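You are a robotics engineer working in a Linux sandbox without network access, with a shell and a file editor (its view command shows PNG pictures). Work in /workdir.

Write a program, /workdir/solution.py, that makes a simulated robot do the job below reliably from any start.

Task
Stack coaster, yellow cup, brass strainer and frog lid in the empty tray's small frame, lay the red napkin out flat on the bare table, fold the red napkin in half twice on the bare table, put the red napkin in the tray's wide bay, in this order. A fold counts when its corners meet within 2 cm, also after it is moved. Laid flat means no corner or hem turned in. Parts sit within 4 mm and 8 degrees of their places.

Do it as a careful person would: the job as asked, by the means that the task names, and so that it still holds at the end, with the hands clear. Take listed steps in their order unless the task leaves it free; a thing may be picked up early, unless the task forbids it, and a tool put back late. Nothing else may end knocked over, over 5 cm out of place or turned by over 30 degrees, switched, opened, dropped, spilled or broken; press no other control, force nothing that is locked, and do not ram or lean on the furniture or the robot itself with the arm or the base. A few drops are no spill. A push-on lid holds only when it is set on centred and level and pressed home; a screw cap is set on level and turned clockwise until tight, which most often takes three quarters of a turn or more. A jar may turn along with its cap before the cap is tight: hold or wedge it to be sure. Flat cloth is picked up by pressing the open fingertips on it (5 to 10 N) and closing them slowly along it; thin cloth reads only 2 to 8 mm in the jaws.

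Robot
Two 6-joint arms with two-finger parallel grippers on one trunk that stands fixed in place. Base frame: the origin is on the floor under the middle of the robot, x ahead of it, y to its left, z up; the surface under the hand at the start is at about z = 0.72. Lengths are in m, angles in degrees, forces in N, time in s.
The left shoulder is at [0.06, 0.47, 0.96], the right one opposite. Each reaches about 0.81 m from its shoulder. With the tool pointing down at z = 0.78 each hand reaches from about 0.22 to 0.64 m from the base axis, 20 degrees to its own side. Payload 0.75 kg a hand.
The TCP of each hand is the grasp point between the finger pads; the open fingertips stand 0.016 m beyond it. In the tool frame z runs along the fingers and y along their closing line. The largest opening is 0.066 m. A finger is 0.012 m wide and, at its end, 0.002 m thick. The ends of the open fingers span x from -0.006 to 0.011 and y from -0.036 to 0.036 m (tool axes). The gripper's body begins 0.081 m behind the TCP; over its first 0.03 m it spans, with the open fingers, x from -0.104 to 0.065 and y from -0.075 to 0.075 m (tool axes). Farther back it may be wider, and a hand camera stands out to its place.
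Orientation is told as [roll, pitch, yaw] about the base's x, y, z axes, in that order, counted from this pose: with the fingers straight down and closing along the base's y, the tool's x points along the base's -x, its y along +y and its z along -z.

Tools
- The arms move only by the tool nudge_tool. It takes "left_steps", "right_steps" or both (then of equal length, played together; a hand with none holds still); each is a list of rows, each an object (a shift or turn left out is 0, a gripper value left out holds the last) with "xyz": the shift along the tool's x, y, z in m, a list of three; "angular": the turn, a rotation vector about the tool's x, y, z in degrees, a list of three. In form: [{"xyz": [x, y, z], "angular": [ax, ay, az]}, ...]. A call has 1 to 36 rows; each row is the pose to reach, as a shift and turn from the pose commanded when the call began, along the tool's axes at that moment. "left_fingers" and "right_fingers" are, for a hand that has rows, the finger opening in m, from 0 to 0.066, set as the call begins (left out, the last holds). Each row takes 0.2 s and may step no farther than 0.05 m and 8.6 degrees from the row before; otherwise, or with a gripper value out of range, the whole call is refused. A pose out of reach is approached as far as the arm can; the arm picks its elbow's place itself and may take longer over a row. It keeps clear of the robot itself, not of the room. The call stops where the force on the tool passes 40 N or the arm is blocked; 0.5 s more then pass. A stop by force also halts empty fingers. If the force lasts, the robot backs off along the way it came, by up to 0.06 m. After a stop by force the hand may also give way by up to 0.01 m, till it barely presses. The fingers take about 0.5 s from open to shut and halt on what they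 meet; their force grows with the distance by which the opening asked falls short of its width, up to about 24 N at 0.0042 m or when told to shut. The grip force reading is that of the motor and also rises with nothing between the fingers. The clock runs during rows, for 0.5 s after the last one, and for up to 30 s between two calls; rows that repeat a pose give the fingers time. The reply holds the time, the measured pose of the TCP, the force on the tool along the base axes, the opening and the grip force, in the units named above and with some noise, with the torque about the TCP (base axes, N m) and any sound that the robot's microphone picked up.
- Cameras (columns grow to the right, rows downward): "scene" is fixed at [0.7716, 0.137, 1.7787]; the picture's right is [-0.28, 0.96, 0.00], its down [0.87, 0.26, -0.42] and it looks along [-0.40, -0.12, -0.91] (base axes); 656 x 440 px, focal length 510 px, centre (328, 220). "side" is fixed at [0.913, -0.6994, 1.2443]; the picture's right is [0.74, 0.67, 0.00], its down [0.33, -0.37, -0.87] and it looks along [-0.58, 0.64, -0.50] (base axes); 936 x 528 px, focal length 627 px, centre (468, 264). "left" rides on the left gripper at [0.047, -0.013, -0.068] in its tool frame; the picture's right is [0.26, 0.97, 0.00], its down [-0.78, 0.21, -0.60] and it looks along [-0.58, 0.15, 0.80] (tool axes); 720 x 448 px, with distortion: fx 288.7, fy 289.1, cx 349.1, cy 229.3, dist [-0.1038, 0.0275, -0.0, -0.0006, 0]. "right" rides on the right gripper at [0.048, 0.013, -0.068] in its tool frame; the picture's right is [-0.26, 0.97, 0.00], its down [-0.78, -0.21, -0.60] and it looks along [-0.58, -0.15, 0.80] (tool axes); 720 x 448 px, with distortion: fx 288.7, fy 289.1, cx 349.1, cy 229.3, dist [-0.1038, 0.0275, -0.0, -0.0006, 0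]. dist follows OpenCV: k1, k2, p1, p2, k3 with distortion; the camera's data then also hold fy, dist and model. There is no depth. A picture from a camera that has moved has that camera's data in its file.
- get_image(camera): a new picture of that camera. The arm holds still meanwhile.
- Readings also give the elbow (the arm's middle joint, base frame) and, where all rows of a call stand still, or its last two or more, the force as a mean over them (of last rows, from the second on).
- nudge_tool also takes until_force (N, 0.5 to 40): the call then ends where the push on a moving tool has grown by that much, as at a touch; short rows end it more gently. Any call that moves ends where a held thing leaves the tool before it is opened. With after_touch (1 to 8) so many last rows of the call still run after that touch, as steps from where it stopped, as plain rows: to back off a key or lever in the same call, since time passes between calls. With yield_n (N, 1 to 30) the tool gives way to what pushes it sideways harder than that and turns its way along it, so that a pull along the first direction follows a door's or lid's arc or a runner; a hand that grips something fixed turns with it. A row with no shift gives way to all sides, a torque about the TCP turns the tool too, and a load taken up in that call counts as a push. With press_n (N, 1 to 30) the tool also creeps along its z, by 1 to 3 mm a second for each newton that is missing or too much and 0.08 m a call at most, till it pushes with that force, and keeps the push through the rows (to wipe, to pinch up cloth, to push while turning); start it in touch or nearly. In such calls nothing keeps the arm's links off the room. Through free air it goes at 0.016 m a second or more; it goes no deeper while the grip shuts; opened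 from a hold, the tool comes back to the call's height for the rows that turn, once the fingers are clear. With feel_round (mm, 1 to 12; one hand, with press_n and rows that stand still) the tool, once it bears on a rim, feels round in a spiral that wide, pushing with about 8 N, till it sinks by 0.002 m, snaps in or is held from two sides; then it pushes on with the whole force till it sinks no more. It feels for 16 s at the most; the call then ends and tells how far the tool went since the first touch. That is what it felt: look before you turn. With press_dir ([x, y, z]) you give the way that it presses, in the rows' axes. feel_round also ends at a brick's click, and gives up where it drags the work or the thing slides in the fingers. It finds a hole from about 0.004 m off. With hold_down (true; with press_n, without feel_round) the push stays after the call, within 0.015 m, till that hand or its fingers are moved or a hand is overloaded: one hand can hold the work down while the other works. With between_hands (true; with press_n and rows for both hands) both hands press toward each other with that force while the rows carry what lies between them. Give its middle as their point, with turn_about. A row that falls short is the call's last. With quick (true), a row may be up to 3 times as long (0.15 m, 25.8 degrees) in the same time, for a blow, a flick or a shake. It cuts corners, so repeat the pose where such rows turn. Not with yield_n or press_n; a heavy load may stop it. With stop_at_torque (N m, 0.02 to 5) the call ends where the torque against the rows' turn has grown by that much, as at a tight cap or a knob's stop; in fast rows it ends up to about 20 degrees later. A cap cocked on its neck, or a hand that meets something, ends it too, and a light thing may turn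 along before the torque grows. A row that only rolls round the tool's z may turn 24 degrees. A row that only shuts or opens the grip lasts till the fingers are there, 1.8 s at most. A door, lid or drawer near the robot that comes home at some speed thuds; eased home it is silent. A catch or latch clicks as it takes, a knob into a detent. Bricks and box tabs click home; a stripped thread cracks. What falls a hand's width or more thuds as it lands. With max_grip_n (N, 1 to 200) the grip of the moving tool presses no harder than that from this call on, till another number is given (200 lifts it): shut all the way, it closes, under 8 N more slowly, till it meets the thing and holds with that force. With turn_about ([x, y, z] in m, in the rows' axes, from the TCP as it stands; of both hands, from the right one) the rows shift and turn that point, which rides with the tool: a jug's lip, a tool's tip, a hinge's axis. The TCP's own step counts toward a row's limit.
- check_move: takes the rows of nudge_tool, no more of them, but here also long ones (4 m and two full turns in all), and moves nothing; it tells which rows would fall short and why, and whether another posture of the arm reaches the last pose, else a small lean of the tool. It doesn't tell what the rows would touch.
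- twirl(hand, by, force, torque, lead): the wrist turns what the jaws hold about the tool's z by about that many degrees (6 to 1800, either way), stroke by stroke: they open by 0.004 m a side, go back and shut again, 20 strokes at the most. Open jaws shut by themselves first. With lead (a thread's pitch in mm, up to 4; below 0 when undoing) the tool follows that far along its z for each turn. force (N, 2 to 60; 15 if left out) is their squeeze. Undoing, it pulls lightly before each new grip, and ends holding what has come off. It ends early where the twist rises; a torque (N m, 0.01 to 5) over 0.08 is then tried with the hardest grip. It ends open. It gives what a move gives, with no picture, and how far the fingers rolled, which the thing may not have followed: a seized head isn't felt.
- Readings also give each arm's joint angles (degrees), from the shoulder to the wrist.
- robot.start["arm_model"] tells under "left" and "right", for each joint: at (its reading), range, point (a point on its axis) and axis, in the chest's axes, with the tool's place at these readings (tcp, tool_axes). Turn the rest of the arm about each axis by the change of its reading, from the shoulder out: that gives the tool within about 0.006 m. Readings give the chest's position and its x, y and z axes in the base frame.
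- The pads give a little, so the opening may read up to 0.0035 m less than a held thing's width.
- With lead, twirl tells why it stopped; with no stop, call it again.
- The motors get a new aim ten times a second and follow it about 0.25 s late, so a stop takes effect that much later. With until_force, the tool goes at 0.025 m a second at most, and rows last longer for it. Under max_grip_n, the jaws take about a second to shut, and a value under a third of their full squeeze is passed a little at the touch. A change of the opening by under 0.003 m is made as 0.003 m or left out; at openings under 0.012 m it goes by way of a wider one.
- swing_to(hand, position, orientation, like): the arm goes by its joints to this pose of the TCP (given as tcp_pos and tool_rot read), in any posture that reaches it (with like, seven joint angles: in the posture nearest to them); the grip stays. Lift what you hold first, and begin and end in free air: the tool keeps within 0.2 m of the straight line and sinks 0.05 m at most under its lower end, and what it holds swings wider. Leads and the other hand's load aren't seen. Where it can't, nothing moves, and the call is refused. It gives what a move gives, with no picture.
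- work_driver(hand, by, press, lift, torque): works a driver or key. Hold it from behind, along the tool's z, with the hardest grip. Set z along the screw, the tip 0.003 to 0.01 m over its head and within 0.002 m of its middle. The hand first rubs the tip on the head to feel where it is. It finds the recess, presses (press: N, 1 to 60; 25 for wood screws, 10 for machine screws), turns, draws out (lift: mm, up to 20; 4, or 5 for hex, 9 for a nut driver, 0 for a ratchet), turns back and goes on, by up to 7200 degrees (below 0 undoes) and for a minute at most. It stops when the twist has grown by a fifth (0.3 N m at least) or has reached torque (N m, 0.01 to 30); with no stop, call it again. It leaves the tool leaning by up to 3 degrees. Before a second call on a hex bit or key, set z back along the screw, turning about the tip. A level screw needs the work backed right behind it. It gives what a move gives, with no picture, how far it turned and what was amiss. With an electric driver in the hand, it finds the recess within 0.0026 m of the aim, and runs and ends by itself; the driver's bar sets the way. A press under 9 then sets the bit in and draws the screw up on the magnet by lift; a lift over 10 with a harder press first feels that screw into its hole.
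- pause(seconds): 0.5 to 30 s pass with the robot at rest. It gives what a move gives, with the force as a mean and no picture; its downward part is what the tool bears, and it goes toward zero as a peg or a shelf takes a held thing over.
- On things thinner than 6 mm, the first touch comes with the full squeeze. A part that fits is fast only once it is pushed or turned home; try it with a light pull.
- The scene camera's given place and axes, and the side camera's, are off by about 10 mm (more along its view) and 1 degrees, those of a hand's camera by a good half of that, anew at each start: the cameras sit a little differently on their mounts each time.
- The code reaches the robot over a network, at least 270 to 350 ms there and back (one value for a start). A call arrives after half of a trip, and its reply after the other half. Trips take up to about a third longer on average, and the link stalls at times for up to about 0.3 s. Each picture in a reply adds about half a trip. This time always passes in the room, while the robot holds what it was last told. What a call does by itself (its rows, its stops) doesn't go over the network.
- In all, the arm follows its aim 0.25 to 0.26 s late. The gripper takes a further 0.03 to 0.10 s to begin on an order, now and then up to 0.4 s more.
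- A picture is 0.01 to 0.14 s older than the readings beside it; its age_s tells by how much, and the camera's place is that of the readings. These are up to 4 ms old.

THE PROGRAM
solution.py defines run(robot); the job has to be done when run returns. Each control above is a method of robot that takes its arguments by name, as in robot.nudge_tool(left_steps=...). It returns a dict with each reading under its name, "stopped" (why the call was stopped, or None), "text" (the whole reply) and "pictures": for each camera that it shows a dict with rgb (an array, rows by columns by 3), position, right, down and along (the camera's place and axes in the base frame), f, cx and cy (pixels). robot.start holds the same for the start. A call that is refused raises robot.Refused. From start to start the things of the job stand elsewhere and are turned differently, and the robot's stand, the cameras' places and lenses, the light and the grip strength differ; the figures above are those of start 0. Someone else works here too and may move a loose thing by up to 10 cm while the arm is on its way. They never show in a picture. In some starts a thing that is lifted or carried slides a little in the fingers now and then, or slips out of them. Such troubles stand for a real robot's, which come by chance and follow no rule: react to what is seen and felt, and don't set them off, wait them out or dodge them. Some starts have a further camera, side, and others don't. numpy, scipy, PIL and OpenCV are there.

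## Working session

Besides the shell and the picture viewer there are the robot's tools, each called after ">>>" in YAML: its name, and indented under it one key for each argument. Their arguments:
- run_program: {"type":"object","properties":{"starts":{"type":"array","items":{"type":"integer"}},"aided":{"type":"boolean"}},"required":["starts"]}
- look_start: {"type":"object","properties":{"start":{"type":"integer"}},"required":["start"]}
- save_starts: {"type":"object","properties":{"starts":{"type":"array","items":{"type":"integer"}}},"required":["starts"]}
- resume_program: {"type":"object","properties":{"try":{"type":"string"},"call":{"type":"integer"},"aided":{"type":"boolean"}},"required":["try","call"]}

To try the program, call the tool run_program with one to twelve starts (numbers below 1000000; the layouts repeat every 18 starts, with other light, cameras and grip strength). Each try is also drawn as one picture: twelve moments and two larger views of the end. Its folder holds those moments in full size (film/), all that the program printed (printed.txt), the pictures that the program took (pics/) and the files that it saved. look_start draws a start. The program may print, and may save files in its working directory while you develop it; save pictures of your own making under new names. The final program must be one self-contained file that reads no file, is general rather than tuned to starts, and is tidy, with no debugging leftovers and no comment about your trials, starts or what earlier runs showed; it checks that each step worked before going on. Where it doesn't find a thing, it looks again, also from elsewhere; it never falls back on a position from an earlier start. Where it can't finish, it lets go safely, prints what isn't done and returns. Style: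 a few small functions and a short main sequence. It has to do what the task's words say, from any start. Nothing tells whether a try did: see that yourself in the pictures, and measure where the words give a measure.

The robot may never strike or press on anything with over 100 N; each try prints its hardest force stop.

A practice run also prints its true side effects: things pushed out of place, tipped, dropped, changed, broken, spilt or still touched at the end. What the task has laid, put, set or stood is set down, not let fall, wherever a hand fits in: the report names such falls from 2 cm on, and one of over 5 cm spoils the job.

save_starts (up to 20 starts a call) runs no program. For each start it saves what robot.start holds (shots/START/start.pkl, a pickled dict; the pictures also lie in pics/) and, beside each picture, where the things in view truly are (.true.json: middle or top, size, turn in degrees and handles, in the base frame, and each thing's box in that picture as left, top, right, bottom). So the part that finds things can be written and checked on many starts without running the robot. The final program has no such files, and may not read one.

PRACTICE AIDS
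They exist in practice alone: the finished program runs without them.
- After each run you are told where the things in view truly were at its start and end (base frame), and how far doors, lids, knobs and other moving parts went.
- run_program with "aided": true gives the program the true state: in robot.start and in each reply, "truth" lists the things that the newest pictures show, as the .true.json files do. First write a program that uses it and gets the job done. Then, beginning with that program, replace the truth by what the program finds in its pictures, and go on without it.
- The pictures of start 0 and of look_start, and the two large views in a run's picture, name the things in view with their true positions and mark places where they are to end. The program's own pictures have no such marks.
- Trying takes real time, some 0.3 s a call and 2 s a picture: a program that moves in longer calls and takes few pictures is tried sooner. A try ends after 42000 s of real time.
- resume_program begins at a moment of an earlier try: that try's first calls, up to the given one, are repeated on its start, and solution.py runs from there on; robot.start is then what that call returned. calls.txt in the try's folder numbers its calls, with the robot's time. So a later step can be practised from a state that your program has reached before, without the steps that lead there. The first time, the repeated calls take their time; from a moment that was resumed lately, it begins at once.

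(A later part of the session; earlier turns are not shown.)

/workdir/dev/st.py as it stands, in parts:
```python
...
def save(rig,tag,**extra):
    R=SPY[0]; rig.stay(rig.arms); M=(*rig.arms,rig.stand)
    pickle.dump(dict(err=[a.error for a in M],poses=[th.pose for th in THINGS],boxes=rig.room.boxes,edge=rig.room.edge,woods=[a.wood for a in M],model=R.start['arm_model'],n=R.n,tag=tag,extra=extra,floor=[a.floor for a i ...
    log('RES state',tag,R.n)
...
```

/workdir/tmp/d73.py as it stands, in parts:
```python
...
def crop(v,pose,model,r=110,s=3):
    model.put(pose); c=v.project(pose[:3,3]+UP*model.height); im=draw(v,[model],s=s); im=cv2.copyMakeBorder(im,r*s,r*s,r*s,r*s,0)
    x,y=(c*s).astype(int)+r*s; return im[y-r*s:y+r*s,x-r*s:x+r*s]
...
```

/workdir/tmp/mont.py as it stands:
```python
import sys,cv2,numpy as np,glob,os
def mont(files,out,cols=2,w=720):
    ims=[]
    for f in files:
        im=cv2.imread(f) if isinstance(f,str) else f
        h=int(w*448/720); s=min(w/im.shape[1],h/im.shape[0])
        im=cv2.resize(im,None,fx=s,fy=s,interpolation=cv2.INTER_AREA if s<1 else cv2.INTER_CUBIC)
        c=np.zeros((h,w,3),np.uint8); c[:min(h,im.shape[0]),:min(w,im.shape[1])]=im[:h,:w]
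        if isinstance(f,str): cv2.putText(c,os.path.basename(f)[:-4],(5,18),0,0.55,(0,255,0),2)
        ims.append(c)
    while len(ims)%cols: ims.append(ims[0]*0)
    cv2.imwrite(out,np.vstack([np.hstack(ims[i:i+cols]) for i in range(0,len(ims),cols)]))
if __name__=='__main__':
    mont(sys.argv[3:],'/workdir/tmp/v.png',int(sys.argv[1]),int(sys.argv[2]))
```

```bash
cd /workdir && cat src/h_fold.py dev/hooks.py dev/log2.py dev/var.py dev/x21.py
```

```text
# ---------------------------------------------------------------- folding the napkin
# For each fold the hands pinch both ends of the middle line and lift the napkin by it. Then they draw it
# toward the robot and down, so that the two hanging halves come to lie on each other.
P = {}

RIDGE = (0.001, 20, 6, 3)    # how readily hands yield that hold such a line
# Stations of the two draws: distance from the end, height, and tilt of the hands.
FIRST_DRAW = [(.21, .15, 10), (.21, .125, 10), (.16, .095, 10), (.11, .08, 15), (.055, .055, 25), (0, .02, 35)]
SECOND_DRAW = [(.24, .145, 25), (.24, .135, 25), (.16, .112, 25), (.1, .088, 25), (.05, .057, 25), (0, .02, 25)]

# Where a hand pinches: between which corners, how far toward the second one and how far in from the rim;
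# the lean that it likes; and by how much the cloth that it draws in from the two sides may differ.
Pinch = namedtuple("Pinch", "corners bias inset lean slack")


def radial(arm, point, line):
    """The heading along a line that points away from the arm's shoulder."""
    outward = heading(point - arm.shoulder)
    return outward + wrap(line - outward, 180)


def side_axes(corners, pinch):
    """The directions along the side that is to be pinched, and out of the cloth there."""
    first, second = corners[list(pinch.corners)]
    along = unit(second - first)
    return along, np.cross(along, UP) * np.sign(np.cross(along, UP) @ (first - corners.mean(0)))


def side_ends(outlines, corners, pinch):
    """Both ends of the side that is to be pinched, each in the outline for its corner; None where hidden."""
    along, out = side_axes(corners, pinch)
    return [outlines[k].farthest(corners[k], way * along + .3 * out) for k, way in zip(pinch.corners, (-1, 1))]


def corner_outlines(rig, corners, line):
    """The napkin's outline at each corner, as the hand on that side sees it from above."""
    outlines = {}
    for pair in ((0, 1), (3, 2)):
        rig.travel({arm: aimed(at_height(corners[k], 0), radial(arm, corners.mean(0), line), 0, .09)
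                    for arm, k in zip(rig.arms, pair)}, over=.07, grip=.06)
        for arm, k in zip(rig.arms, pair):
            outlines[k] = Outline(rig.look(arm), .6 * corners[k] + .4 * corners.mean(0), .14)
    return outlines


def side_middle(outlines, corners, pinch):
    """The point that is to be pinched, or None if the rim is not where it was."""
    (along, out), ends = side_axes(corners, pinch), side_ends(outlines, corners, pinch)
    if any(end is None for end in ends):
        return None
    middle = np.mean(ends, 0) + along * pinch.bias
    rim = np.vstack([outlines[k].rim[outlines[k].real] for k in pinch.corners]) - middle
    rim = rim[(np.abs(rim @ along) < .03) & (np.abs(rim @ out) < .035)]
    DBG('ends', *pinch.corners, ends, middle, along, out, rim)
    return at_height(middle + out * (np.median(rim @ out) - pinch.inset), .002) if len(rim) > 30 else None


def edge_pose(point, yaw, lean):
    """A hand with the lowest part of its fingertips on a point."""
    return hand_pose(point, yaw, lean) @ frame(position=[-.0025 - .0085 * np.clip(lean / 8, -1, 1), 0, 0])


def line_grips(rig, points, pinches, width):
    """Both hands' poses on two points: in reach, clear of each other and leaning about as they would like."""
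    leans, line = np.arange(-50, 51, 5), heading(points[0] - points[1])
    picks = np.indices((len(leans), len(leans))).reshape(2, -1)
    poses = {arm: np.array([edge_pose(point, radial(arm, np.mean(points, 0), line), lean) for lean in leans])[pick]
             for arm, point, pick in zip(rig.arms, points, picks)}
    strain = rig.room.strain(poses, {arm: width for arm in rig.arms}).max(1)
    best = np.argmin(((leans[picks].T - [pinch.lean for pinch in pinches]) ** 2).sum(1) / 1e6 + strain)
    DBG('grips', leans[picks[:, best]], strain[best], points)
    return {arm: poses[arm][best] for arm in poses} if strain[best] < Room.MARGIN else None


def bear_down(rig, shifts, force, grip=None):
    """Presses the hands on the table while their fingertips swing along it, about the point where the arm gives."""
    swings = {arm: np.r_[shift[:2], 0, np.cross(shift, UP) / .28] for arm, shift in shifts.items()}
    down = -unit(sum(arm.pose[2, :3] for arm in shifts))
    rig.send({arm: [arm.row(nudged(arm.sent, swing * share)) for share in (.5, 1, 1)] for arm, swing in swings.items()},
             grip, {"press_n": force, "press_dir": down.tolist()})


def land(rig, arm, goal, force):
    """Presses the open fingertips on the cloth, again and again until they are centred on the goal."""
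    aim, inward = goal, unit((arm.shoulder - goal[:3, 3]) * [1, 1, 0])
    for attempt in range(4):
        for height in (.05, .03)[not attempt:]:
            rig.move(lifted({arm: aim}, height))
        rig.move({arm: aim}, speed=0.04, free=False)
        bear_down(rig, {arm: inward * force * P.get('k', .0007)}, force)
        miss = (arm.tip - goal[:3, 3]) * [1, 1, 0]
        DBG('land', arm, goal)
        if abs(miss @ goal[:3, 1]) < .0015 and norm(miss) < .004:
            break
        aim = shifted(aim, -miss)


def iron(rig, arm, goal):
    """Presses the cloth flat between the places where the fingers are to pinch it."""
    for width in (.026, .004):
        rig.move(lifted({arm: goal}, .025), grip=width)
        rig.move({arm: goal}, speed=0.04, free=False)
        rig.press(arm, 10, 3)
        rig.move(lifted({arm: goal}, .04))


def pinch_line(rig, goals, width, force, ironed):
    """Shuts both hands on the cloth at once, so that one ridge rises between them."""
    rig.travel(lifted(goals, .04), over=.06, give=RIDGE, grip=width, max_grip_n=200)
    for arm in ironed:
        iron(rig, arm, goals[arm])
        rig.move(lifted({arm: goals[arm]}, .04), grip=width)
    DBG('before', goals, width)
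    for arm in sorted(goals, key=lambda arm: goals[arm][0, 3]):
        land(rig, arm, goals[arm], force)
    DBG('stage', goals, width)
    for narrower in np.arange(width - .008, .015, -.0079):
        bear_down(rig, {arm: (goals[arm][:3, 3] - arm.tip) * P.get('gain', .8) for arm in goals}, force, narrower)
        DBG('stage', goals, width)
    rig.stay(rig.arms, grip=0)


def uneven(rig, before, goals, pinches, width):
    """The hands that hold no cloth, or have not drawn it in alike from both sides."""
    corners, view, arms = before.corners(), rig.look(), []
    after = [Outline(view, corner, .07) for corner in corners]
    for arm, pinch in zip(rig.arms, pinches):
        along, drift = side_axes(corners, pinch)[0], arm.tip - goals[arm][:3, 3]
        ends = zip(side_ends([before] * 4, corners, pinch), side_ends(after, corners, pinch), (1, -1))
        drawn = [way * (now_ - then - drift) @ along for then, now_, way in ends if then is not None and now_ is not None]
        DBG('drawn', arm, drawn)
        even = drawn and np.ptp(drawn) < pinch.slack and abs(np.mean(drawn) + .004 - width / 2) < .0065
        arms += [] if even and has_cloth(arm) else [arm]
    return arms


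def pinch_middle(rig, pinches, width, force, ironed=()):
    """Pinches the napkin's middle line; lets go and begins again while the pinch is uneven."""
    for attempt in range(4):
        outline = overview(rig)
        corners = outline.corners()
        outlines = corner_outlines(rig, corners, heading(side_axes(corners, pinches[0])[1]))
        points = [side_middle(outlines, corners, pinch) for pinch in pinches]
        goals = all(point is not None for point in points) and line_grips(rig, points, pinches, width + .008)
        if goals:
            pinch_line(rig, goals, width, force, ironed)
            ironed = uneven(rig, outline, goals, pinches, width)
            if not ironed or (attempt == 3 and has_cloth(*rig.arms)):
                return True
            bear_down(rig, {arm: 0 * UP for arm in rig.arms}, force, width)
            let_go(rig, rig.arms, width)
    return False


def carried(held, place, yaw, tilt):
    """The hands that hold a line, moved so that it lies at a place across a heading, and tilted toward that."""
    left, right = (pose[:3, 3] for pose in held.values())
    motion = level(place, yaw) @ np.linalg.inv(level(at_height((left + right) / 2, 0), heading(left - right) - 90))
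    return {arm: nudged(motion @ pose, np.r_[0, 0, 0, -toward(yaw + 90) * np.radians(tilt)]) for arm, pose in held.items()}


def draw_stations(held, end, way):
    return [carried(held, end + [ahead, 0, height], 0, tilt) for ahead, height, tilt in way]


def easiest_end(rig, held, way, ends):
    """Of these ends of a draw, each with a cost, the one for which the hands have to turn aside least."""
    def cost(option):
        stations = fill(draw_stations(held, option[1], way), 0.04, 12)
        eased, strain = rig.ease(stations, RIDGE)
        twist = max(norm(gap(planned[arm], poses[arm])[1][::2]) for planned, poses in zip(stations, eased) for arm in held)
        return option[0] + 15 * strain + .2 * twist

    return min(ends, key=cost)[1]


def draw_down(rig, way, ends, pull=0.0):
    """Lifts the pinched line, pulls it taut, draws the napkin down toward the robot and lets go."""
    line = rig.left.tip - rig.right.tip
    held = {arm: shifted(arm.pose, unit(line) * pull * side) for arm, side in zip(rig.arms, (1, -1))}
    (ahead, height, tilt), yaw, end = way[0], wrap(heading(line) - 90), easiest_end(rig, held, way, ends)
    first, last = at_height(rig.right.tip + line / 2, height), end + [ahead, 0, height]
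    rig.steer(lifted(held, .03), give=RIDGE, speed=0.08)
    rig.steer(lifted(held, height - .005), give=RIDGE, speed=0.08)
    rig.steer(*[carried(held, first + (last - first) * share ** 2, yaw * (1 - share), tilt * share)
                for share in (.25, .5, .75, 1)], give=RIDGE, speed=0.1)
    DBG('over', end)
    rig.steer(*draw_stations(held, end, way[1:]), give=RIDGE, speed=0.06)
    DBG('down', end)
    rig.stay(rig.arms, grip=.025)
    rig.steer({arm: shifted(arm.pose, [-.012, 0, .03]) for arm in rig.arms}, speed=0.05)
    rig.steer(lifted(now(rig.arms), .05), give=FREE)


def ends_near(room, x, y, half):
    """Points where a draw of this half width can end, each with its distance from the best place."""
    x = max(room.edge + .016, x)
    low, high = lane(room, x, half)
    return [(abs(aside - y) + ahead, at_height([x + ahead, aside], 0))
            for aside in np.linspace(max(low, -.1), max(min(high, .07), low), 13) for ahead in (0, .02)]


def fold_once(rig):
    """Folds the flat napkin in half, to one side of the robot's middle."""
    if not pinch_middle(rig, [Pinch(corners, P.get('b1', -.002), .012, 15, .009) for corners in ((0, 3), (1, 2))], .04, 8):
        return False
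    ends = ends_near(rig.room, .33, P.get('y1', .045), SIDE / 2 + .012)
    draw_down(rig, FIRST_DRAW, [(cost + 5 * max(0, .03 - abs(end[1])), end) for cost, end in ends], .007)
    return overview(rig).fills(.283, .143, .018)


def fold_again(rig, side):
    """Folds the strip in half. The hand on this side takes the far hems, well inside so that both come along."""
    pinches = [Pinch((2, 3), 0, .035, -15, .016), Pinch((1, 0), 0, .008, 20, .007)][::side]
    if not pinch_middle(rig, pinches, .056, 10, [rig.arms[side > 0]] * P.get('iron', 1)):
        return False
    draw_down(rig, SECOND_DRAW, ends_near(rig.room, .32, .05 * side, SIDE / 4 + .02))
    return overview(rig).fills(.15, .145, .025)


# ---------------------------------------------------------------- squaring and stowing the napkin

def open_corner(rig, arm, guess, outward):
    """The folded napkin's open corner, as far out as its outermost tip and midway between its layers. Or None."""
    rig.travel({arm: aimed(at_height(guess, 0), outward, -5, .09)}, over=.1, grip=OPEN)
    outline = Outline(rig.look(arm), guess, .08, .004)
    if not outline.tip_near(guess, .04, span=40):
        return None
    rim = outline.rim[outline.real]
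    far = max(rim @ toward(outward))
    rim = rim[rim @ toward(outward) > far - .04]
    meet = sum(way * max(rim @ way) for way in (toward(outward + 45), toward(outward - 45)))
    return at_height(meet + toward(outward) * (far - meet @ toward(outward)), 0)


def lift_packet(rig, arm, side):
    """Gathers the four corners at the far end of this side, which brings them into line, and lifts the napkin."""
    for attempt in range(3):
        corners = overview(rig).corners()
        guess = corners[3 if side > 0 else 2]
        outward = heading(guess - corners.mean(0))
        corner = open_corner(rig, arm, guess, outward)
        cost, pose = (NO_WAY, None) if corner is None else stance(rig, arm, corner, outward + 180, OPEN, P.get('bite', .028), 0, True)
        if cost < NO_WAY and sweep(rig, {arm: pose(corner)}, OPEN):
            rig.steer(*[{arm: shifted(arm.pose, UP * rise - toward(outward) * back)}
                        for rise, back in ((.04, 0), (.13, .03), (.22, .07))], free=False)
            return has_cloth(arm)
        let_go(rig, [arm], OPEN)
    return False


def lay_packet(rig, arm, corner, yaw):
    """Draws the hanging napkin down along a heading, so that its open corner comes to lie at this point."""
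    def hand(back, height, lean):
        return {arm: hand_pose(corner - toward(yaw) * back + UP * height, yaw, lean)}

    rig.steer(hand(.21, .22, 0), free=False)
    rig.steer(hand(.2, .17, 0), hand(.16, .145, 15), hand(.095, .115, 15), hand(.033, .055, 25), speed=0.1, free=False)
    rig.steer(hand(0, .012, 25), speed=0.05)
    let_go(rig, [arm], .04)
    return overview(rig).fills(.143, .137, .02)


def square_up(rig, side):
    """Brings the folded napkin's corners together, and lays it down with them at its far left."""
    arm, x = rig.arms[side < 0], lay_site(rig.room)[0]
    corner = at_height([x + .16, min(lane(rig.room, x, .05)[1], .09 + .07 * side)], 0)
    return lift_packet(rig, arm, side) and lay_packet(rig, arm, corner, 45)


def fold_napkin(rig):
    """Lays the napkin out and folds it twice; begins anew if a fold does not come out."""
    for attempt in range(P.get('tries', 3)):
        lay_out(rig)
        if fold_once(rig):
            side = 1 if overview(rig).middle[1] > 0 else -1
            if fold_again(rig, side) and square_up(rig, side):
                return
        let_go(rig, rig.arms)
    raise Trouble("the corners do not meet")


def stow(rig):
    """Lays the folded napkin in the tray's wide bay."""
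    if not lift_packet(rig, rig.left, 1):
        raise Trouble("cannot pick up the folded napkin")
    corner, yaw = apply(TRAY.pose, [.066, -.022, .007]), TRAY.yaw - 45
    rig.steer(lifted(now([rig.left]), .09), {rig.left: hand_pose(corner - toward(yaw) * .12 + UP * .31, yaw, 15)}, free=False)
    if not lay_packet(rig, rig.left, corner, yaw):
        raise Trouble("the napkin has come unfolded")


def DBG(*a):
    pass
# ---- dev hooks
import sys, re, pickle, os, time, builtins, traceback
np.set_printoptions(precision=4,suppress=True,linewidth=200)
T0=time.time(); LOGF=open('dev.txt','w')
def log(*a):
    print(*a,file=LOGF); LOGF.flush()
class Spy:
    def __init__(s,robot):
        s.r=robot; s.start=robot.start; s.Refused=robot.Refused; s.n=0; s.T={}; s.last=robot.start; s.see(robot.start); s.pics=[]
    def see(s,r):
        for t in r.get('truth',[]) or []: s.T[t['name']]=t
    def nudge_tool(s,**k):
        s.n+=1; r=s.r.nudge_tool(**k); s.see(r); s.last=r
        hs=[h for h in ('left','right') if h+'_steps' in k]
        log(f"#{s.n} t={r['t']} rt={time.time()-T0:.0f}",len(k[hs[0]+'_steps']),{a:b for a,b in k.items() if 'steps' not in a},*[f"{h[0]}:{r[h+'_tcp_pos']}{r[h+'_tool_rot']} F{r[h+'_force']} w{r[h+'_grip_width']}" for h in hs],r['stopped'] or '',[l for l in r['text'].split('\n') if not re.match(r't:|(left|right)_(tcp_pos|tool_rot|force|torque|grip_width|grip_force|joint angles|elbow):|chest |stops so|\w+ joints allow',l)] or '')
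        return r
    def get_image(s,**k):
        s.n+=1; r=s.r.get_image(**k); s.see(r); log(f'#{s.n} pic',k)
        s.pics.append((s.n,k['camera'],{a:b for a,b in s.last.items() if a not in('pictures','arm_model')},{a:b for a,b in r['pictures'][k['camera']].items() if a!='rgb'},r.get('truth')))
        return r
    def __getattr__(s,a):
        def f(**k):
            s.n+=1; r=getattr(s.r,a)(**k); log(f'#{s.n}',a,r['text'][:300] if a=='check_move' else ''); return r
        return f
def load_cal(rig,run):
    for arm in rig.arms:
        p=pickle.load(open(f'/workdir/{run}/p2_{arm.side}.pkl','rb'))[0]
        arm.error=np.r_[p[:6],p[18:21],p[6:12]]
        arm.error[4]+=p[16]*0.0
def nap(R,*cams):
    for c in cams or ['scene']: R.get_image(camera=c)
    t=R.T['red napkin']; log('NAP',t['own_corners'],t['lies_open'],t['top_z']); return np.array(t['own_corners'])
JL=[]
_move=Rig.move
def _spy_move(self,*st,**k):
    pre={a:(a.joints.copy(),a.play.copy()) for a in st[0]}; ok=_move(self,*st,**k)
    for a,g in st[-1].items():
        log('   miss',a.side[0],((a.tip-g[:3,3])*1000).round(1))
    return ok
Rig.move=_spy_move
def devrig(robot,run='runs/003_start0',start=0):
    R=Spy(robot)
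    if 'arm_model' not in R.start:
        log('no arm model'); R.start=dict(R.start); R.start['arm_model']=pickle.load(open(f'/workdir/shots/{start}/start.pkl','rb'))['arm_model']
    rig=Rig(R)
    if run: load_cal(rig,run)
    import glob,json
    T={t['name']:t for f in glob.glob(f'/workdir/shots/{start}/pics/*.true.json') for t in json.load(open(f))['things']}
    t=np.array(T['guest tray']['centre']); d=T['bamboo dish']; room=rig.room
    room.put('tray',t,[.095,.14,.008]); room.put('stack',[t[0],t[1]-.0915,.775],[.026,.026,.055])
    room.put('dish',d['centre'],[.086,.086,.011],d['yaw']); room.put('crate',[t[0]+.115+.2,t[1]+.04+.2,.875],[.2,.2,.155])
    return R,rig
def diag(c,i):
    d=unit(unit((c[i-1]-c[i])*[1,1,0])+unit((c[(i+1)%4]-c[i])*[1,1,0])); return d
def sides(c): return (norm((c-np.roll(c,-1,0))[:,:2])*1000).round(), (norm((c-np.roll(c,2,0))[:2,:2])*1000).round()
def hview(R,arm): return View(R.get_image(camera=arm.side)['pictures'][arm.side],arm)
def redpts(v,h=.002):
    t=v.tints-v.mount.wood; m=((t[...,0]-t[...,1]>.3)&(v.rgb[...,0]>50)&(t[...,1]<.05)).astype(np.uint8); m=cv2.morphologyEx(m,cv2.MORPH_OPEN,np.ones((3,3)))
    cs=cv2.findContours(m,cv2.RETR_EXTERNAL,cv2.CHAIN_APPROX_NONE)[0]
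    return v.ground(max(cs,key=cv2.contourArea)[:,0],h)
def popq():
    L=open('/workdir/dev/q.txt').read().strip().split('\n'); open('/workdir/dev/q.txt','w').write('\n'.join(L[1:])+'\n'); log('RES Q',L[0]); return eval(L[0])
EDGE=.011; FLOOR={'left':.0005,'right':.005}
def cpose(p,yaw,lean):
    g=hand_pose(np.zeros(3),yaw,lean); return shifted(g,np.array(p)-apply(g,[EDGE,0,0]))
def spose(a,corner,yaw,lean,bite,z=0):
    for le in np.arange(lean,61,2.):
        inn=min(.017,.003/np.tan(np.radians(max(le,1))))
        g=cpose(at_height(np.array([corner[0],corner[1],0])+toward(yaw)*(bite-inn),FLOOR[a.side]+z),yaw,le)
        if norm(apply(g,[0,0,-.216])-a.shoulder)<.572: return g
    log('RES FAR',a.side,corner,yaw,z); return g
def up(G,z): return {a:shifted(g,UP*z) for a,g in G.items()}
def dsweep(R,rig,G,w=.05,press=6,pic=False,**k):
    rig.move(up(G,.06),up(G,.02),grip=w); rig.move(up(G,-.001),speed=.05,free=False)
    for a,g in G.items():
        d0=(a.tip-g[:3,3])*1000
        rig.press(a,press,3); d1=(a.tip-g[:3,3])*1000
        if pic: R.get_image(camera=a.side)
        rig.press(a,press,2,0)
        log('RES sweep',a.side,d0.round(),d1.round(),((a.tip-g[:3,3])*1000).round(),'w',a.width)
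        if pic: R.get_image(camera=a.side)
    return all(a.width>.0006 for a in G)
def pair(rig,mid,psi,half,z,lean,bite=.023,spread=45):
    """poses that put the held corners at mid +- half across heading psi"""
    mid=np.array([mid[0],mid[1],0]); le=lean if np.ndim(lean) else (lean,lean)
    return {a:spose(a,mid+s*half*toward(psi+90),psi-s*spread,l,bite,z) for a,s,l in zip(rig.arms,(1,-1),le)}
def seecorner(R,a,guess,yaw,h=.004,r=.05):
    P=redpts(hview(R,a),h); P=P[norm((P-guess)[:,:2])<r]; p=P[np.argmin(P@toward(yaw))]; log('RES see',a.side,((p-guess)*1000).round()[:2]); return p
def scenepts(R):
    return redpts(View(R.get_image(camera='scene')['pictures']['scene'],Stand()))
def span(rig): return norm(rig.left.tip-rig.right.tip)
def rpose(a,p,yaw,lean):
    """nearest pose in reach"""
    best=None
    for dy in (0,10,-10,20,-20,30,-30,40,-40):
        for le in np.arange(lean,50,3.):
            g=hand_pose(p,yaw+dy,le)
            if norm(apply(g,[0,0,-.216])-a.shoulder)<.57:
                cost=abs(dy)+1.2*(le-lean)
                if best is None or cost<best[0]: best=(cost,g)
                break
    if best is None: log('RES FAR',a.side,p); return g
    return best[1]
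def tips(rig,mid,psi,half,z,lean,spread=45):
    return {a:rpose(a,at_height(np.array([*mid[:2],0])+s*half*toward(psi+90),z+FLOOR[a.side]),psi-s*spread,lean) for a,s in zip(rig.arms,(1,-1))}
def spread4(c): return (max(norm(a-b) for a in c for b in c)*1000).round(), ((c-c.mean(0))*1000).round().tolist()
def tilted(tip,yaw,to,tilt):
    """heading yaw, fingers tilted toward heading `to`"""
    return frame(turn(-toward(to+90)*np.radians(tilt))@hand_pose(tip,yaw)[:3,:3],tip)
def mm(v): return (np.asarray(v)*1000).round().astype(int).tolist()
def loc(v,psi): return mm(np.asarray(v)@level([0,0,0],psi)[:3,:3])
def show(P):
    z=P[:3,2]; return f"hd{heading(P[:3,1])-90:.0f} t{np.degrees(np.arccos(min(1,-z[2]))):.0f}>{heading(z):.0f}"
_ease=Rig.ease
def _spy_ease(self,st,*a,**k):
    e,w=_ease(self,st,*a,**k); log('RES  STRAIN' if w>.003 and sys._getframe(1).f_code.co_name=='steer' else '   ease',round(w*1000,1),[show(p) for p in e[-1].values()]); return e,w
Rig.ease=_spy_ease
def rolled(a,low,h,tilt,w,cam=1):
    """lower fingertip at low, pointing toward heading h"""
    v=toward(h)*np.cos(np.radians(tilt))+UP*np.sin(np.radians(tilt))
    return tilted(np.array(low)+v*(w/2+.002),h+90*cam,h,tilt)
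NAMES={'guest tray':TRAY,'bamboo dish':DISH,'wooden coaster':COASTER,'yellow guest cup':CUP,'brass strainer':STRAINER,'frog lid':LID}

TN={v:k for k,v in NAMES.items()}; SPY=[]
def tfoot(th):
    t=SPY[0].T.get(TN[th]); return np.array([*t['centre'][:2],t['foot_top_z'][0]]) if t else np.full(3,np.nan)
def trel(th):
    """true foot relative to the true seat"""
    t=SPY[0].T.get(TN[th]); return mm(tfoot(th)-tfoot(TRAY)-[0,-.094,SEAT[th]]),t.get('tilt'),round(wrap(t['yaw']+90,180),1) if th is COASTER else ''
def wrapfn(name,after):
    f=globals()[name]
    def g(*a,**k):
        try: r=f(*a,**k)
        except Trouble as e: log('RES',name,'Trouble',e); raise
        try: after(r,*a,**k)
        except Exception: log('RES hookerr',traceback.format_exc()[-300:])
        return r
    globals()[name]=g
def dump(R): pickle.dump(({k:v for k,v in R.start.items() if k!='pictures'},R.pics),open('log.pkl','wb'))
def h_draw(r,rig,o,site): c=tc(); log('RES heap',mm(c-site),tn())
wrapfn('draw_out',h_draw)
def h_shake(r,rig,o,site): c=tc(); log('RES shake',mm(c-site),tn()); top(look_over(rig),c.mean(0),r=.22)
wrapfn('shake_out',h_shake)
def h_far(r,rig,o,site): log('RES  far',[(a.side[0],mm(g[:2,3]),show(g)) for a,g in r.items()])
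wrapfn('far_grips',h_far)
def h_near(r,rig,o): c=tc(False); log('RES  near',r and [(nearest(c,t[0]),mm([min(norm((c-t[0])[:,:2]))])) for t in r])
wrapfn('near_hem',h_near)
def rectof(o):
    (_,wh,a)=cv2.minAreaRect(o.rim[:,:2].astype(np.float32)); c=o.corners(); return mm(sorted(wh)),round(wrap(a,90)),round(o.area/wh[0]/wh[1],2),mm(norm(c-np.roll(c,1,0)))
_lo=look_over
def look_over(rig): HAS['view']=_lo(rig); return HAS['view']
def h_over(r,rig,h=None):
    HAS['ol']=r; log('RES  overview',round(r.area,4),*rectof(r),tn())
wrapfn('overview',h_over)
def h_close(r,rig,corners,w):
    c=tc(False); log('RES  close',r and [(a.side[0],nearest(c,t[0]),mm(t[0]-c[nearest(c,t[0])]),round(t[1])) for a,t in r.items()])
wrapfn('close_ups',h_close)
def h_sweep(r,rig,goals,w):
    c=tc(); c=c[HAS['o1']] if w>.06 else c
    log('RES  sweep',r,[(a.side[0],a.width,show(g),mm(a.tip-g[:3,3]),[mm((p-a.tip)@a.pose[:3,:3]) for p in c if norm(p-a.tip)<.05]) for a,g in goals.items()])
wrapfn('sweep',h_sweep)
def h_spread(r,rig,site): c=tc(); log('RES  spread',sides(c),tn())
wrapfn('spread',h_spread)
def h_trail(r,rig,site): log('RES  trails',r)
wrapfn('trails_flat',h_trail)
def sv(t,**X):
    save(HAS['rig'],t,o1=HAS.get('o1'),**X)
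    if P.get('stop')==t: raise Trouble('stop')
def h_lay(r,rig):
    r=HAS['ol'].corners(); c=tc(False); o=[nearest(c,p) for p in r]; HAS['o1']=[o[k] for k in (0,3,1,2)]; c=c[o]
    log('RES laid',o,mm(norm(c-np.roll(c,1,0))),mm(norm(c-np.roll(c,2,0))[:2]),mm(c[:,2]-TABLE),tn()); shot()
TOPS=[]
def top(view,mid,h=.003,r=.16):
    x,y=np.meshgrid(np.arange(r,-r,-r/150),np.arange(r,-r,-r/150),indexing='ij'); pts=np.dstack([x+mid[0],y+mid[1],0*x+TABLE+h])
    im=sample(view.rgb,view.project(pts)).copy(); TOPS.append(im); cv2.imwrite(f'top{len(TOPS):02d}.png',im[...,::-1])
def shot(): top(HAS['view'],HAS['ol'].middle)
def mtilt(a): return round(float(np.degrees(np.arcsin(a.pose[2,1]))),1)
def DBG(n,*a):
    rig=HAS['rig']
    if n=='before':
        goals,w=a; ax=unit(goals[rig.left][:3,1]*[1,1,0]); HAS['ax']=ax=ax*np.sign(ax[0]+ax[1]); c=HAS['c0']=tc(); L,R_=rig.arms; HAS['tl']={x:[mtilt(x)] for x in rig.arms}
        HAS['own']=own=(L,L,R_,R_) if abs(ax[0])>.7 else [max(rig.arms,key=lambda x:goals[x][0,3])]*4; log('RES  before',mm([(c[i]-goals[x][:3,3])@ax for i,x in zip(HAS['o1'],own)]))
    if n=='stage':
        for x in rig.arms: HAS['tl'][x].append(mtilt(x))
        log('RES   st',[mm((x.tip-g[:3,3])@g[:3,:2]) for x,g in a[0].items()])
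    if n=='land': log('RES   land',a[0].side[0],mm((a[0].tip-a[1][:3,3])@a[1][:3,:3]),mtilt(a[0]))
    if n=='drawn': log('RES  drawn',a[0].side[0],mm(a[1]))
    if n=='grips': log('RES  grips',a[0],mm([a[1],norm(a[2][0]-a[2][1])]))
    if n=='down': HAS['end']=a[0]; log('RES  down',a[0][:2].round(3),mm([norm(rig.left.tip-rig.right.tip)]),[show(x.pose) for x in rig.arms],[x.width for x in rig.arms])
def h_f1(r,rig):
    c=tc(); o=HAS['o1']; log('RES F1',r,'T-B left',mm(c[o[1]]-c[o[0]]),'right',mm(c[o[3]]-c[o[2]])); shot()
def h_pl(r,rig,goals,*_):
    c=tc(); ax=HAS['ax']; o=HAS['o1']; log('RES  tilts',*HAS['tl'].values())
    log('RES pinch',[round(a.width*1000,1) for a in rig.arms],'hand',mm([(a.tip-g[:3,3])@ax for a,g in goals.items()]),'moved',mm((c-HAS['c0'])[o]@ax),'now',mm([(c[i]-x.tip)@ax for i,x in zip(o,HAS['own'])]))
wrapfn('pinch_line',h_pl)
def dfz(c,out,side):
    q=((c[HAS['o1']]-at_height(c.mean(0),0))@level([0,0,0],out)[:3,:3]).T
    return f"3D {wide(c)} xy {wide(c*[1,1,0])} diag {mm(q[0])} fan {mm(q[1]*side)} z {mm(q[2])}"
def h_f2(r,rig,side): log('RES F2',r,side,dfz(tc(),45*side,side)); shot()
def h_sq(r,rig,side): log('RES SQ',r,dfz(tc(),45,side)); shot()
def dg(c,o,yaw): return mm((c[HAS['o1']]-o)@level([0,0,0],yaw)[:3,:3])
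def h_oc(r,rig,arm,g,out): c=tc(False); log('RES  corner',r is not None and (mm(r-g)[:2],dg(c,r,out)))
wrapfn('open_corner',h_oc)
def h_lift(r,rig,arm,side): c=tc(); log('RES  lifted',r,wide(c),arm.width,[mm((p-arm.tip)@arm.pose[:3,:3]) for p in c[HAS['o1']]])
wrapfn('lift_packet',h_lift)
def h_stow(r,rig):
    top(HAS['view'],apply(TRAY.pose,[0,.02,0]),.01); c=tc(); t=SPY[0].T['red napkin']; g=(TRAY.place-tfoot(TRAY))*[1,1,0]; bay=apply(TRAY.pose,[0,.044,0])
    b=(np.array(t['corners'])+g-bay)[:,:2]; log('RES STOW',dfz(c,-45,1),'box',mm(b.min(0)),mm(b.max(0)),tn())
wrapfn('stow',h_stow)
def staged(name,hook,tag):
    wrapfn(name,hook); f=globals()[name]
    def g(rig,*a):
        r=f(rig,*a)
        if r is None or r: sv(tag,args=a)
        return r
    globals()[name]=g
staged('lay_out',h_lay,'laid'); staged('fold_once',h_f1,'t1'); staged('fold_again',h_f2,'t2'); staged('square_up',h_sq,'sq')
VAR=dict(y1=[.045,.045,-.045],iron=[0,1],tries=[2])
def variant(robot):
    r=np.random.default_rng(int(robot.start['pictures']['scene']['rgb'].sum())); return {k:v[int(r.integers(len(v)))] for k,v in VAR.items()}
def run(robot):
    P.update(popq() if robot.start['t']>1 else variant(robot)); log('RES P',P)
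    R,rig,tag,X=begin(robot,P.get('force')); HAS.update(rig=rig,o1=X.get('o1'))
    try:
        if tag is None:
            survey(rig)
            for p in PARTS: stack(rig,p)
            park(rig); rig.look(); log('RES final',[trel(p)[:2] for p in PARTS]); sv('stacked'); tag='stacked'
        if P.get('shake'): shake_out(rig,overview(rig),lay_site(rig.room)); tag='stacked'
        if tag=='t1':
            side=1 if overview(rig).middle[1]>0 else -1; X['args']=(side,); tag='t2' if fold_again(rig,side) else 'stacked'
        if tag=='t2': tag='sq' if square_up(rig,*X.get('args',(X.get('side'),))) else 'stacked'
        if tag!='sq': fold_napkin(rig)
        stow(rig)
    except Trouble as e: log('RES Trouble',e); tc()
    except Exception: log('RES Error',traceback.format_exc()[-600:])
    dump(R)
```

```bash
cd /workdir; ls runs/184_start77/pics | tail -60 | tr '\n' ' '; grep ^RES runs/184_start77/dev.txt | cut -c1-260; cat tmp/cs.py; sed -n 225,240p runs/184_start77/calls.txt | cut -c1-150
```

```text
283_side.json 283_side.png 288_side.json 288_side.png 289_right.json 289_right.png 294_side.json 294_side.png 295_left.json 295_left.png 298_left.json 298_left.png 299_side.json 299_side.png 301_left.json 301_left.png 302_side.json 302_side.png 304_side.json 304_side.png 305_left.json 305_left.png 308_right.json 308_right.png 313_side.json 313_side.png 315_side.json 315_side.png 316_right.json 316_right.png 317_side.json 317_side.png 320_side.json 320_side.png 323_side.json 323_side.png 325_side.json 325_side.png 326_scene.json 326_scene.png 328_side.json 328_side.png 330_side.json 330_side.png 331_left.json 331_left.png 332_right.json 332_right.png 335_side.json 335_side.png 337_side.json 337_side.png 340_side.json 340_side.png 343_scene.json 343_scene.png 344_side.json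 344_side.png 345_scene.json 345_scene.png RES Q dict(do='cf ridge sc mg pt')
RES held [0.002, 0.0018] [[20, 1, -3], [15, 2, -5]] [237, 270]
RES hang [[-115, 127, 36], [-71, -140, 65]]
RES far [[-44, 128, 1], [-20, -144, 1]] ['hd-67 t26>-54', 'hd40 t10>43']
RES far2 [[7, 147, 1], [9, -128, 1]]
RES peel [[7, 147, 1], [9, -128, 1]] [-3, 14]
RES back [[2, 146, 1], [11, -127, 1]] [[18, 0, -3], [16, 3, -6]]
RES near [[21, -1, 31], [15, 8, 35]] B moved [[-4, 2, 0], [2, 1, 0]]
RES down [[7, 3, 8], [-3, 5, 10]] B moved [[-12, -1, 0], [5, 1, 0]] [[0, -1, 2], [-1, 0, 0]]
RES open [[2, -1, 1], [-11, 9, 7]]
RES F1 [[2, -1, 1], [-11, 9, 7]] B [[-10, 146, 1], [16, -124, 1]] (0.46, 0.745)
RES state c1 235
RES ridge hd-11 t15>-11 [[5, -5, 8], [-5, 5, 1]] [51, 24]
RES  shut 0.0092 [[21, 6, 4], [22, 4, 0]] [0, 1, -2]
RES  unloaded [-6, -3, -1]
RES  left [[5, 0, 1], [7, -6, 0]] [[-26, -12, 0], [-24, -12, 0]] (0.46, 0.749)
RES heading -11 -11 [407, -36, 720]
RES scoop [-4, -14, 9] [-3, -8, 3] ([-3, 12, 2], [[-1, 1, 0], [0, 0, 0]]) ([-4, 25, 3], [[-8, 4, -2], [2, 6, 0]])
RES   w 0.0016 tip [-4, 40, 25] moved [[-8, 5, -1], [0, 10, 0]] in [[-37, -33, -20], [-36, -34, -9]] [-76, 45, 24]
RES M [-77, 138, 0]
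RES M pinch 0.002 30 [25, -22, 13] [-47, 76, -11] moved [[-4, 2, 0], [0, 0, 0]]
RES ear [41, 30]
RES up [[-117, -32, -1], [-107, -14, 0]] [[-29, -41, -13], [-6, -70, 126]] [0.0016, 0.002] [-141, 52, 134]
RES turn 0 [[-113, -32, 0], [-106, -14, 0]] [[-154, 34, 123], [-117, 71, 5]] ['hd2 t48>-10', 'hd-21 t20>42']
RES turn 1 [[-113, -31, -1], [-106, -14, 0]] [[-87, 53, 72], [-114, 70, 4]] ['hd56 t41>-9', 'hd-78 t20>46']
RES turn 2 [[-115, -34, -1], [-106, -17, 0]] [[-63, 59, 53], [-100, 85, 8]] ['hd60 t40>4', 'hd-91 t23>56']
RES turn 3 [[-117, -35, -1], [-108, -19, 0]] [[-55, 59, 41], [-94, 89, 10]] ['hd60 t40>10', 'hd-94 t25>48']
RES M open [[-7, -7, 1], [7, 7, 1], [-74, 40, 34], [-103, 93, 4]]
RES open [[-8, -8, 1], [8, 8, 1], [-66, 44, 21], [-103, 93, 4]]
RES out [[-8, -9, 2], [8, 9, 1], [-73, 22, 14], [-103, 94, 4]]
RES F2 [[-8, -9, 2], [8, 9, 1], [-73, 22, 14], [-103, 94, 4]] 140 (0.27, 0.763)
RES state c2 306
import sys,glob
from PIL import Image,ImageDraw
# cs.py RUN N [cols] [box]: the last N side (cropped) and hand pictures
r=sorted(glob.glob(f'runs/{sys.argv[1]}_*'))[0]; n=int(sys.argv[2]); cols=int(sys.argv[3]) if len(sys.argv)>3 else 4
pat=sys.argv[4].split('|') if len(sys.argv)>4 else ['side','left','right']
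box=eval(sys.argv[5]) if len(sys.argv)>5 else (370,190,690,410)
fs=[f for f in sorted(glob.glob(r+'/pics/*.png')) if any(p in f.split('/')[-1] for p in pat)][-n:]
w=1500//cols; h=w*11//16; W=Image.new('RGB',(w*cols,h*((len(fs)+cols-1)//cols)))
for i,f in enumerate(fs):
    m=Image.open(f); m=m.crop(box) if 'side' in f else m.crop((200,60,520,280)) if 'scene' in f else m
    m=m.resize((w,h),Image.LANCZOS); ImageDraw.Draw(m).text((3,3),f.split('/')[-1][:-4],fill=(0,255,0)); W.paste(m,(i%cols*w,i//cols*h))
W.save('tmp/v.png')
225 401.6 s get_image
226 403.0 s nudge_tool
227 403.3 s get_image
228 405.5 s nudge_tool
229 405.8 s get_image
230 406.3 s get_image
231 411.9 s nudge_tool
232 412.2 s get_image
233 413.0 s get_image
234 413.5 s get_image
235 414.6 s nudge_tool
236 414.9 s get_image
237 420.6 s nudge_tool
238 421.6 s nudge_tool
239 423.9 s nudge_tool
240 425.3 s nudge_tool
```

```bash
cd /workdir && P=runs/184_start77/pics; python3 tmp/mont.py 2 720 $P/289_right.png $P/295_left.png $P/298_left.png $P/301_left.png
```

```text
(no output)
```

View /workdir/tmp/v.png

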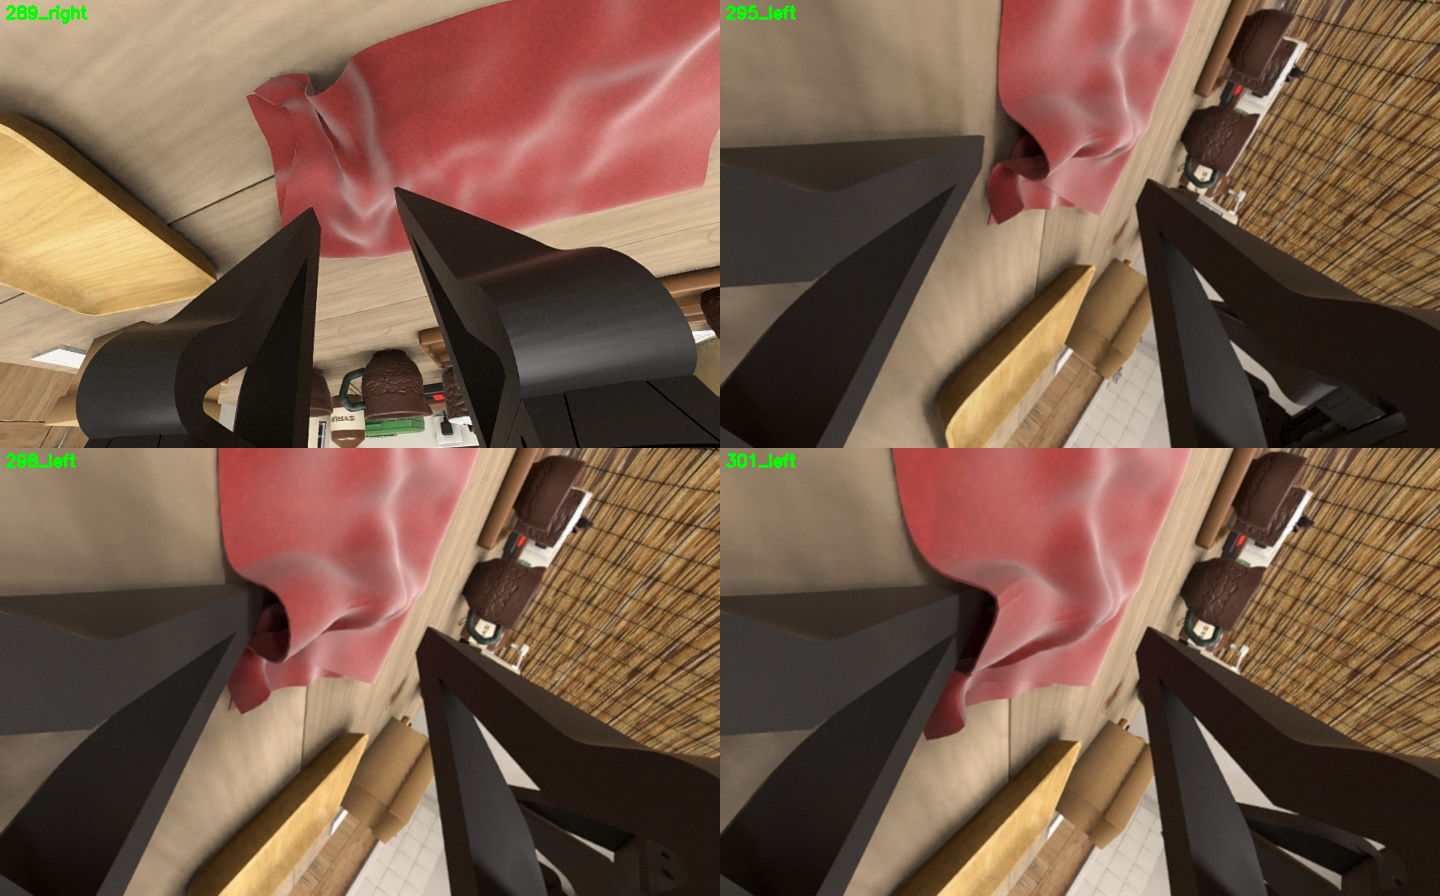

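```bash
cd /workdir && python3 - <<'E'
from PIL import Image
import numpy as np
P='runs/184_start77/pics/'
ims=[Image.open(P+'289_right.png').crop((230,30,420,190)),Image.open(P+'295_left.png').crop((240,90,400,230)),Image.open(P+'298_left.png').crop((200,110,390,270)),Image.open(P+'305_left.png').crop((180,90,500,360))]
W=Image.new('RGB',(1400,1180))
for i,m in enumerate(ims):
    a=(np.asarray(m.resize((700,590),Image.LANCZOS))/255.)**.55
    W.paste(Image.fromarray((a*255).astype('uint8')),(i%2*700,i//2*590))
W.save('tmp/v.png')
E
```

```text
(no output)
```

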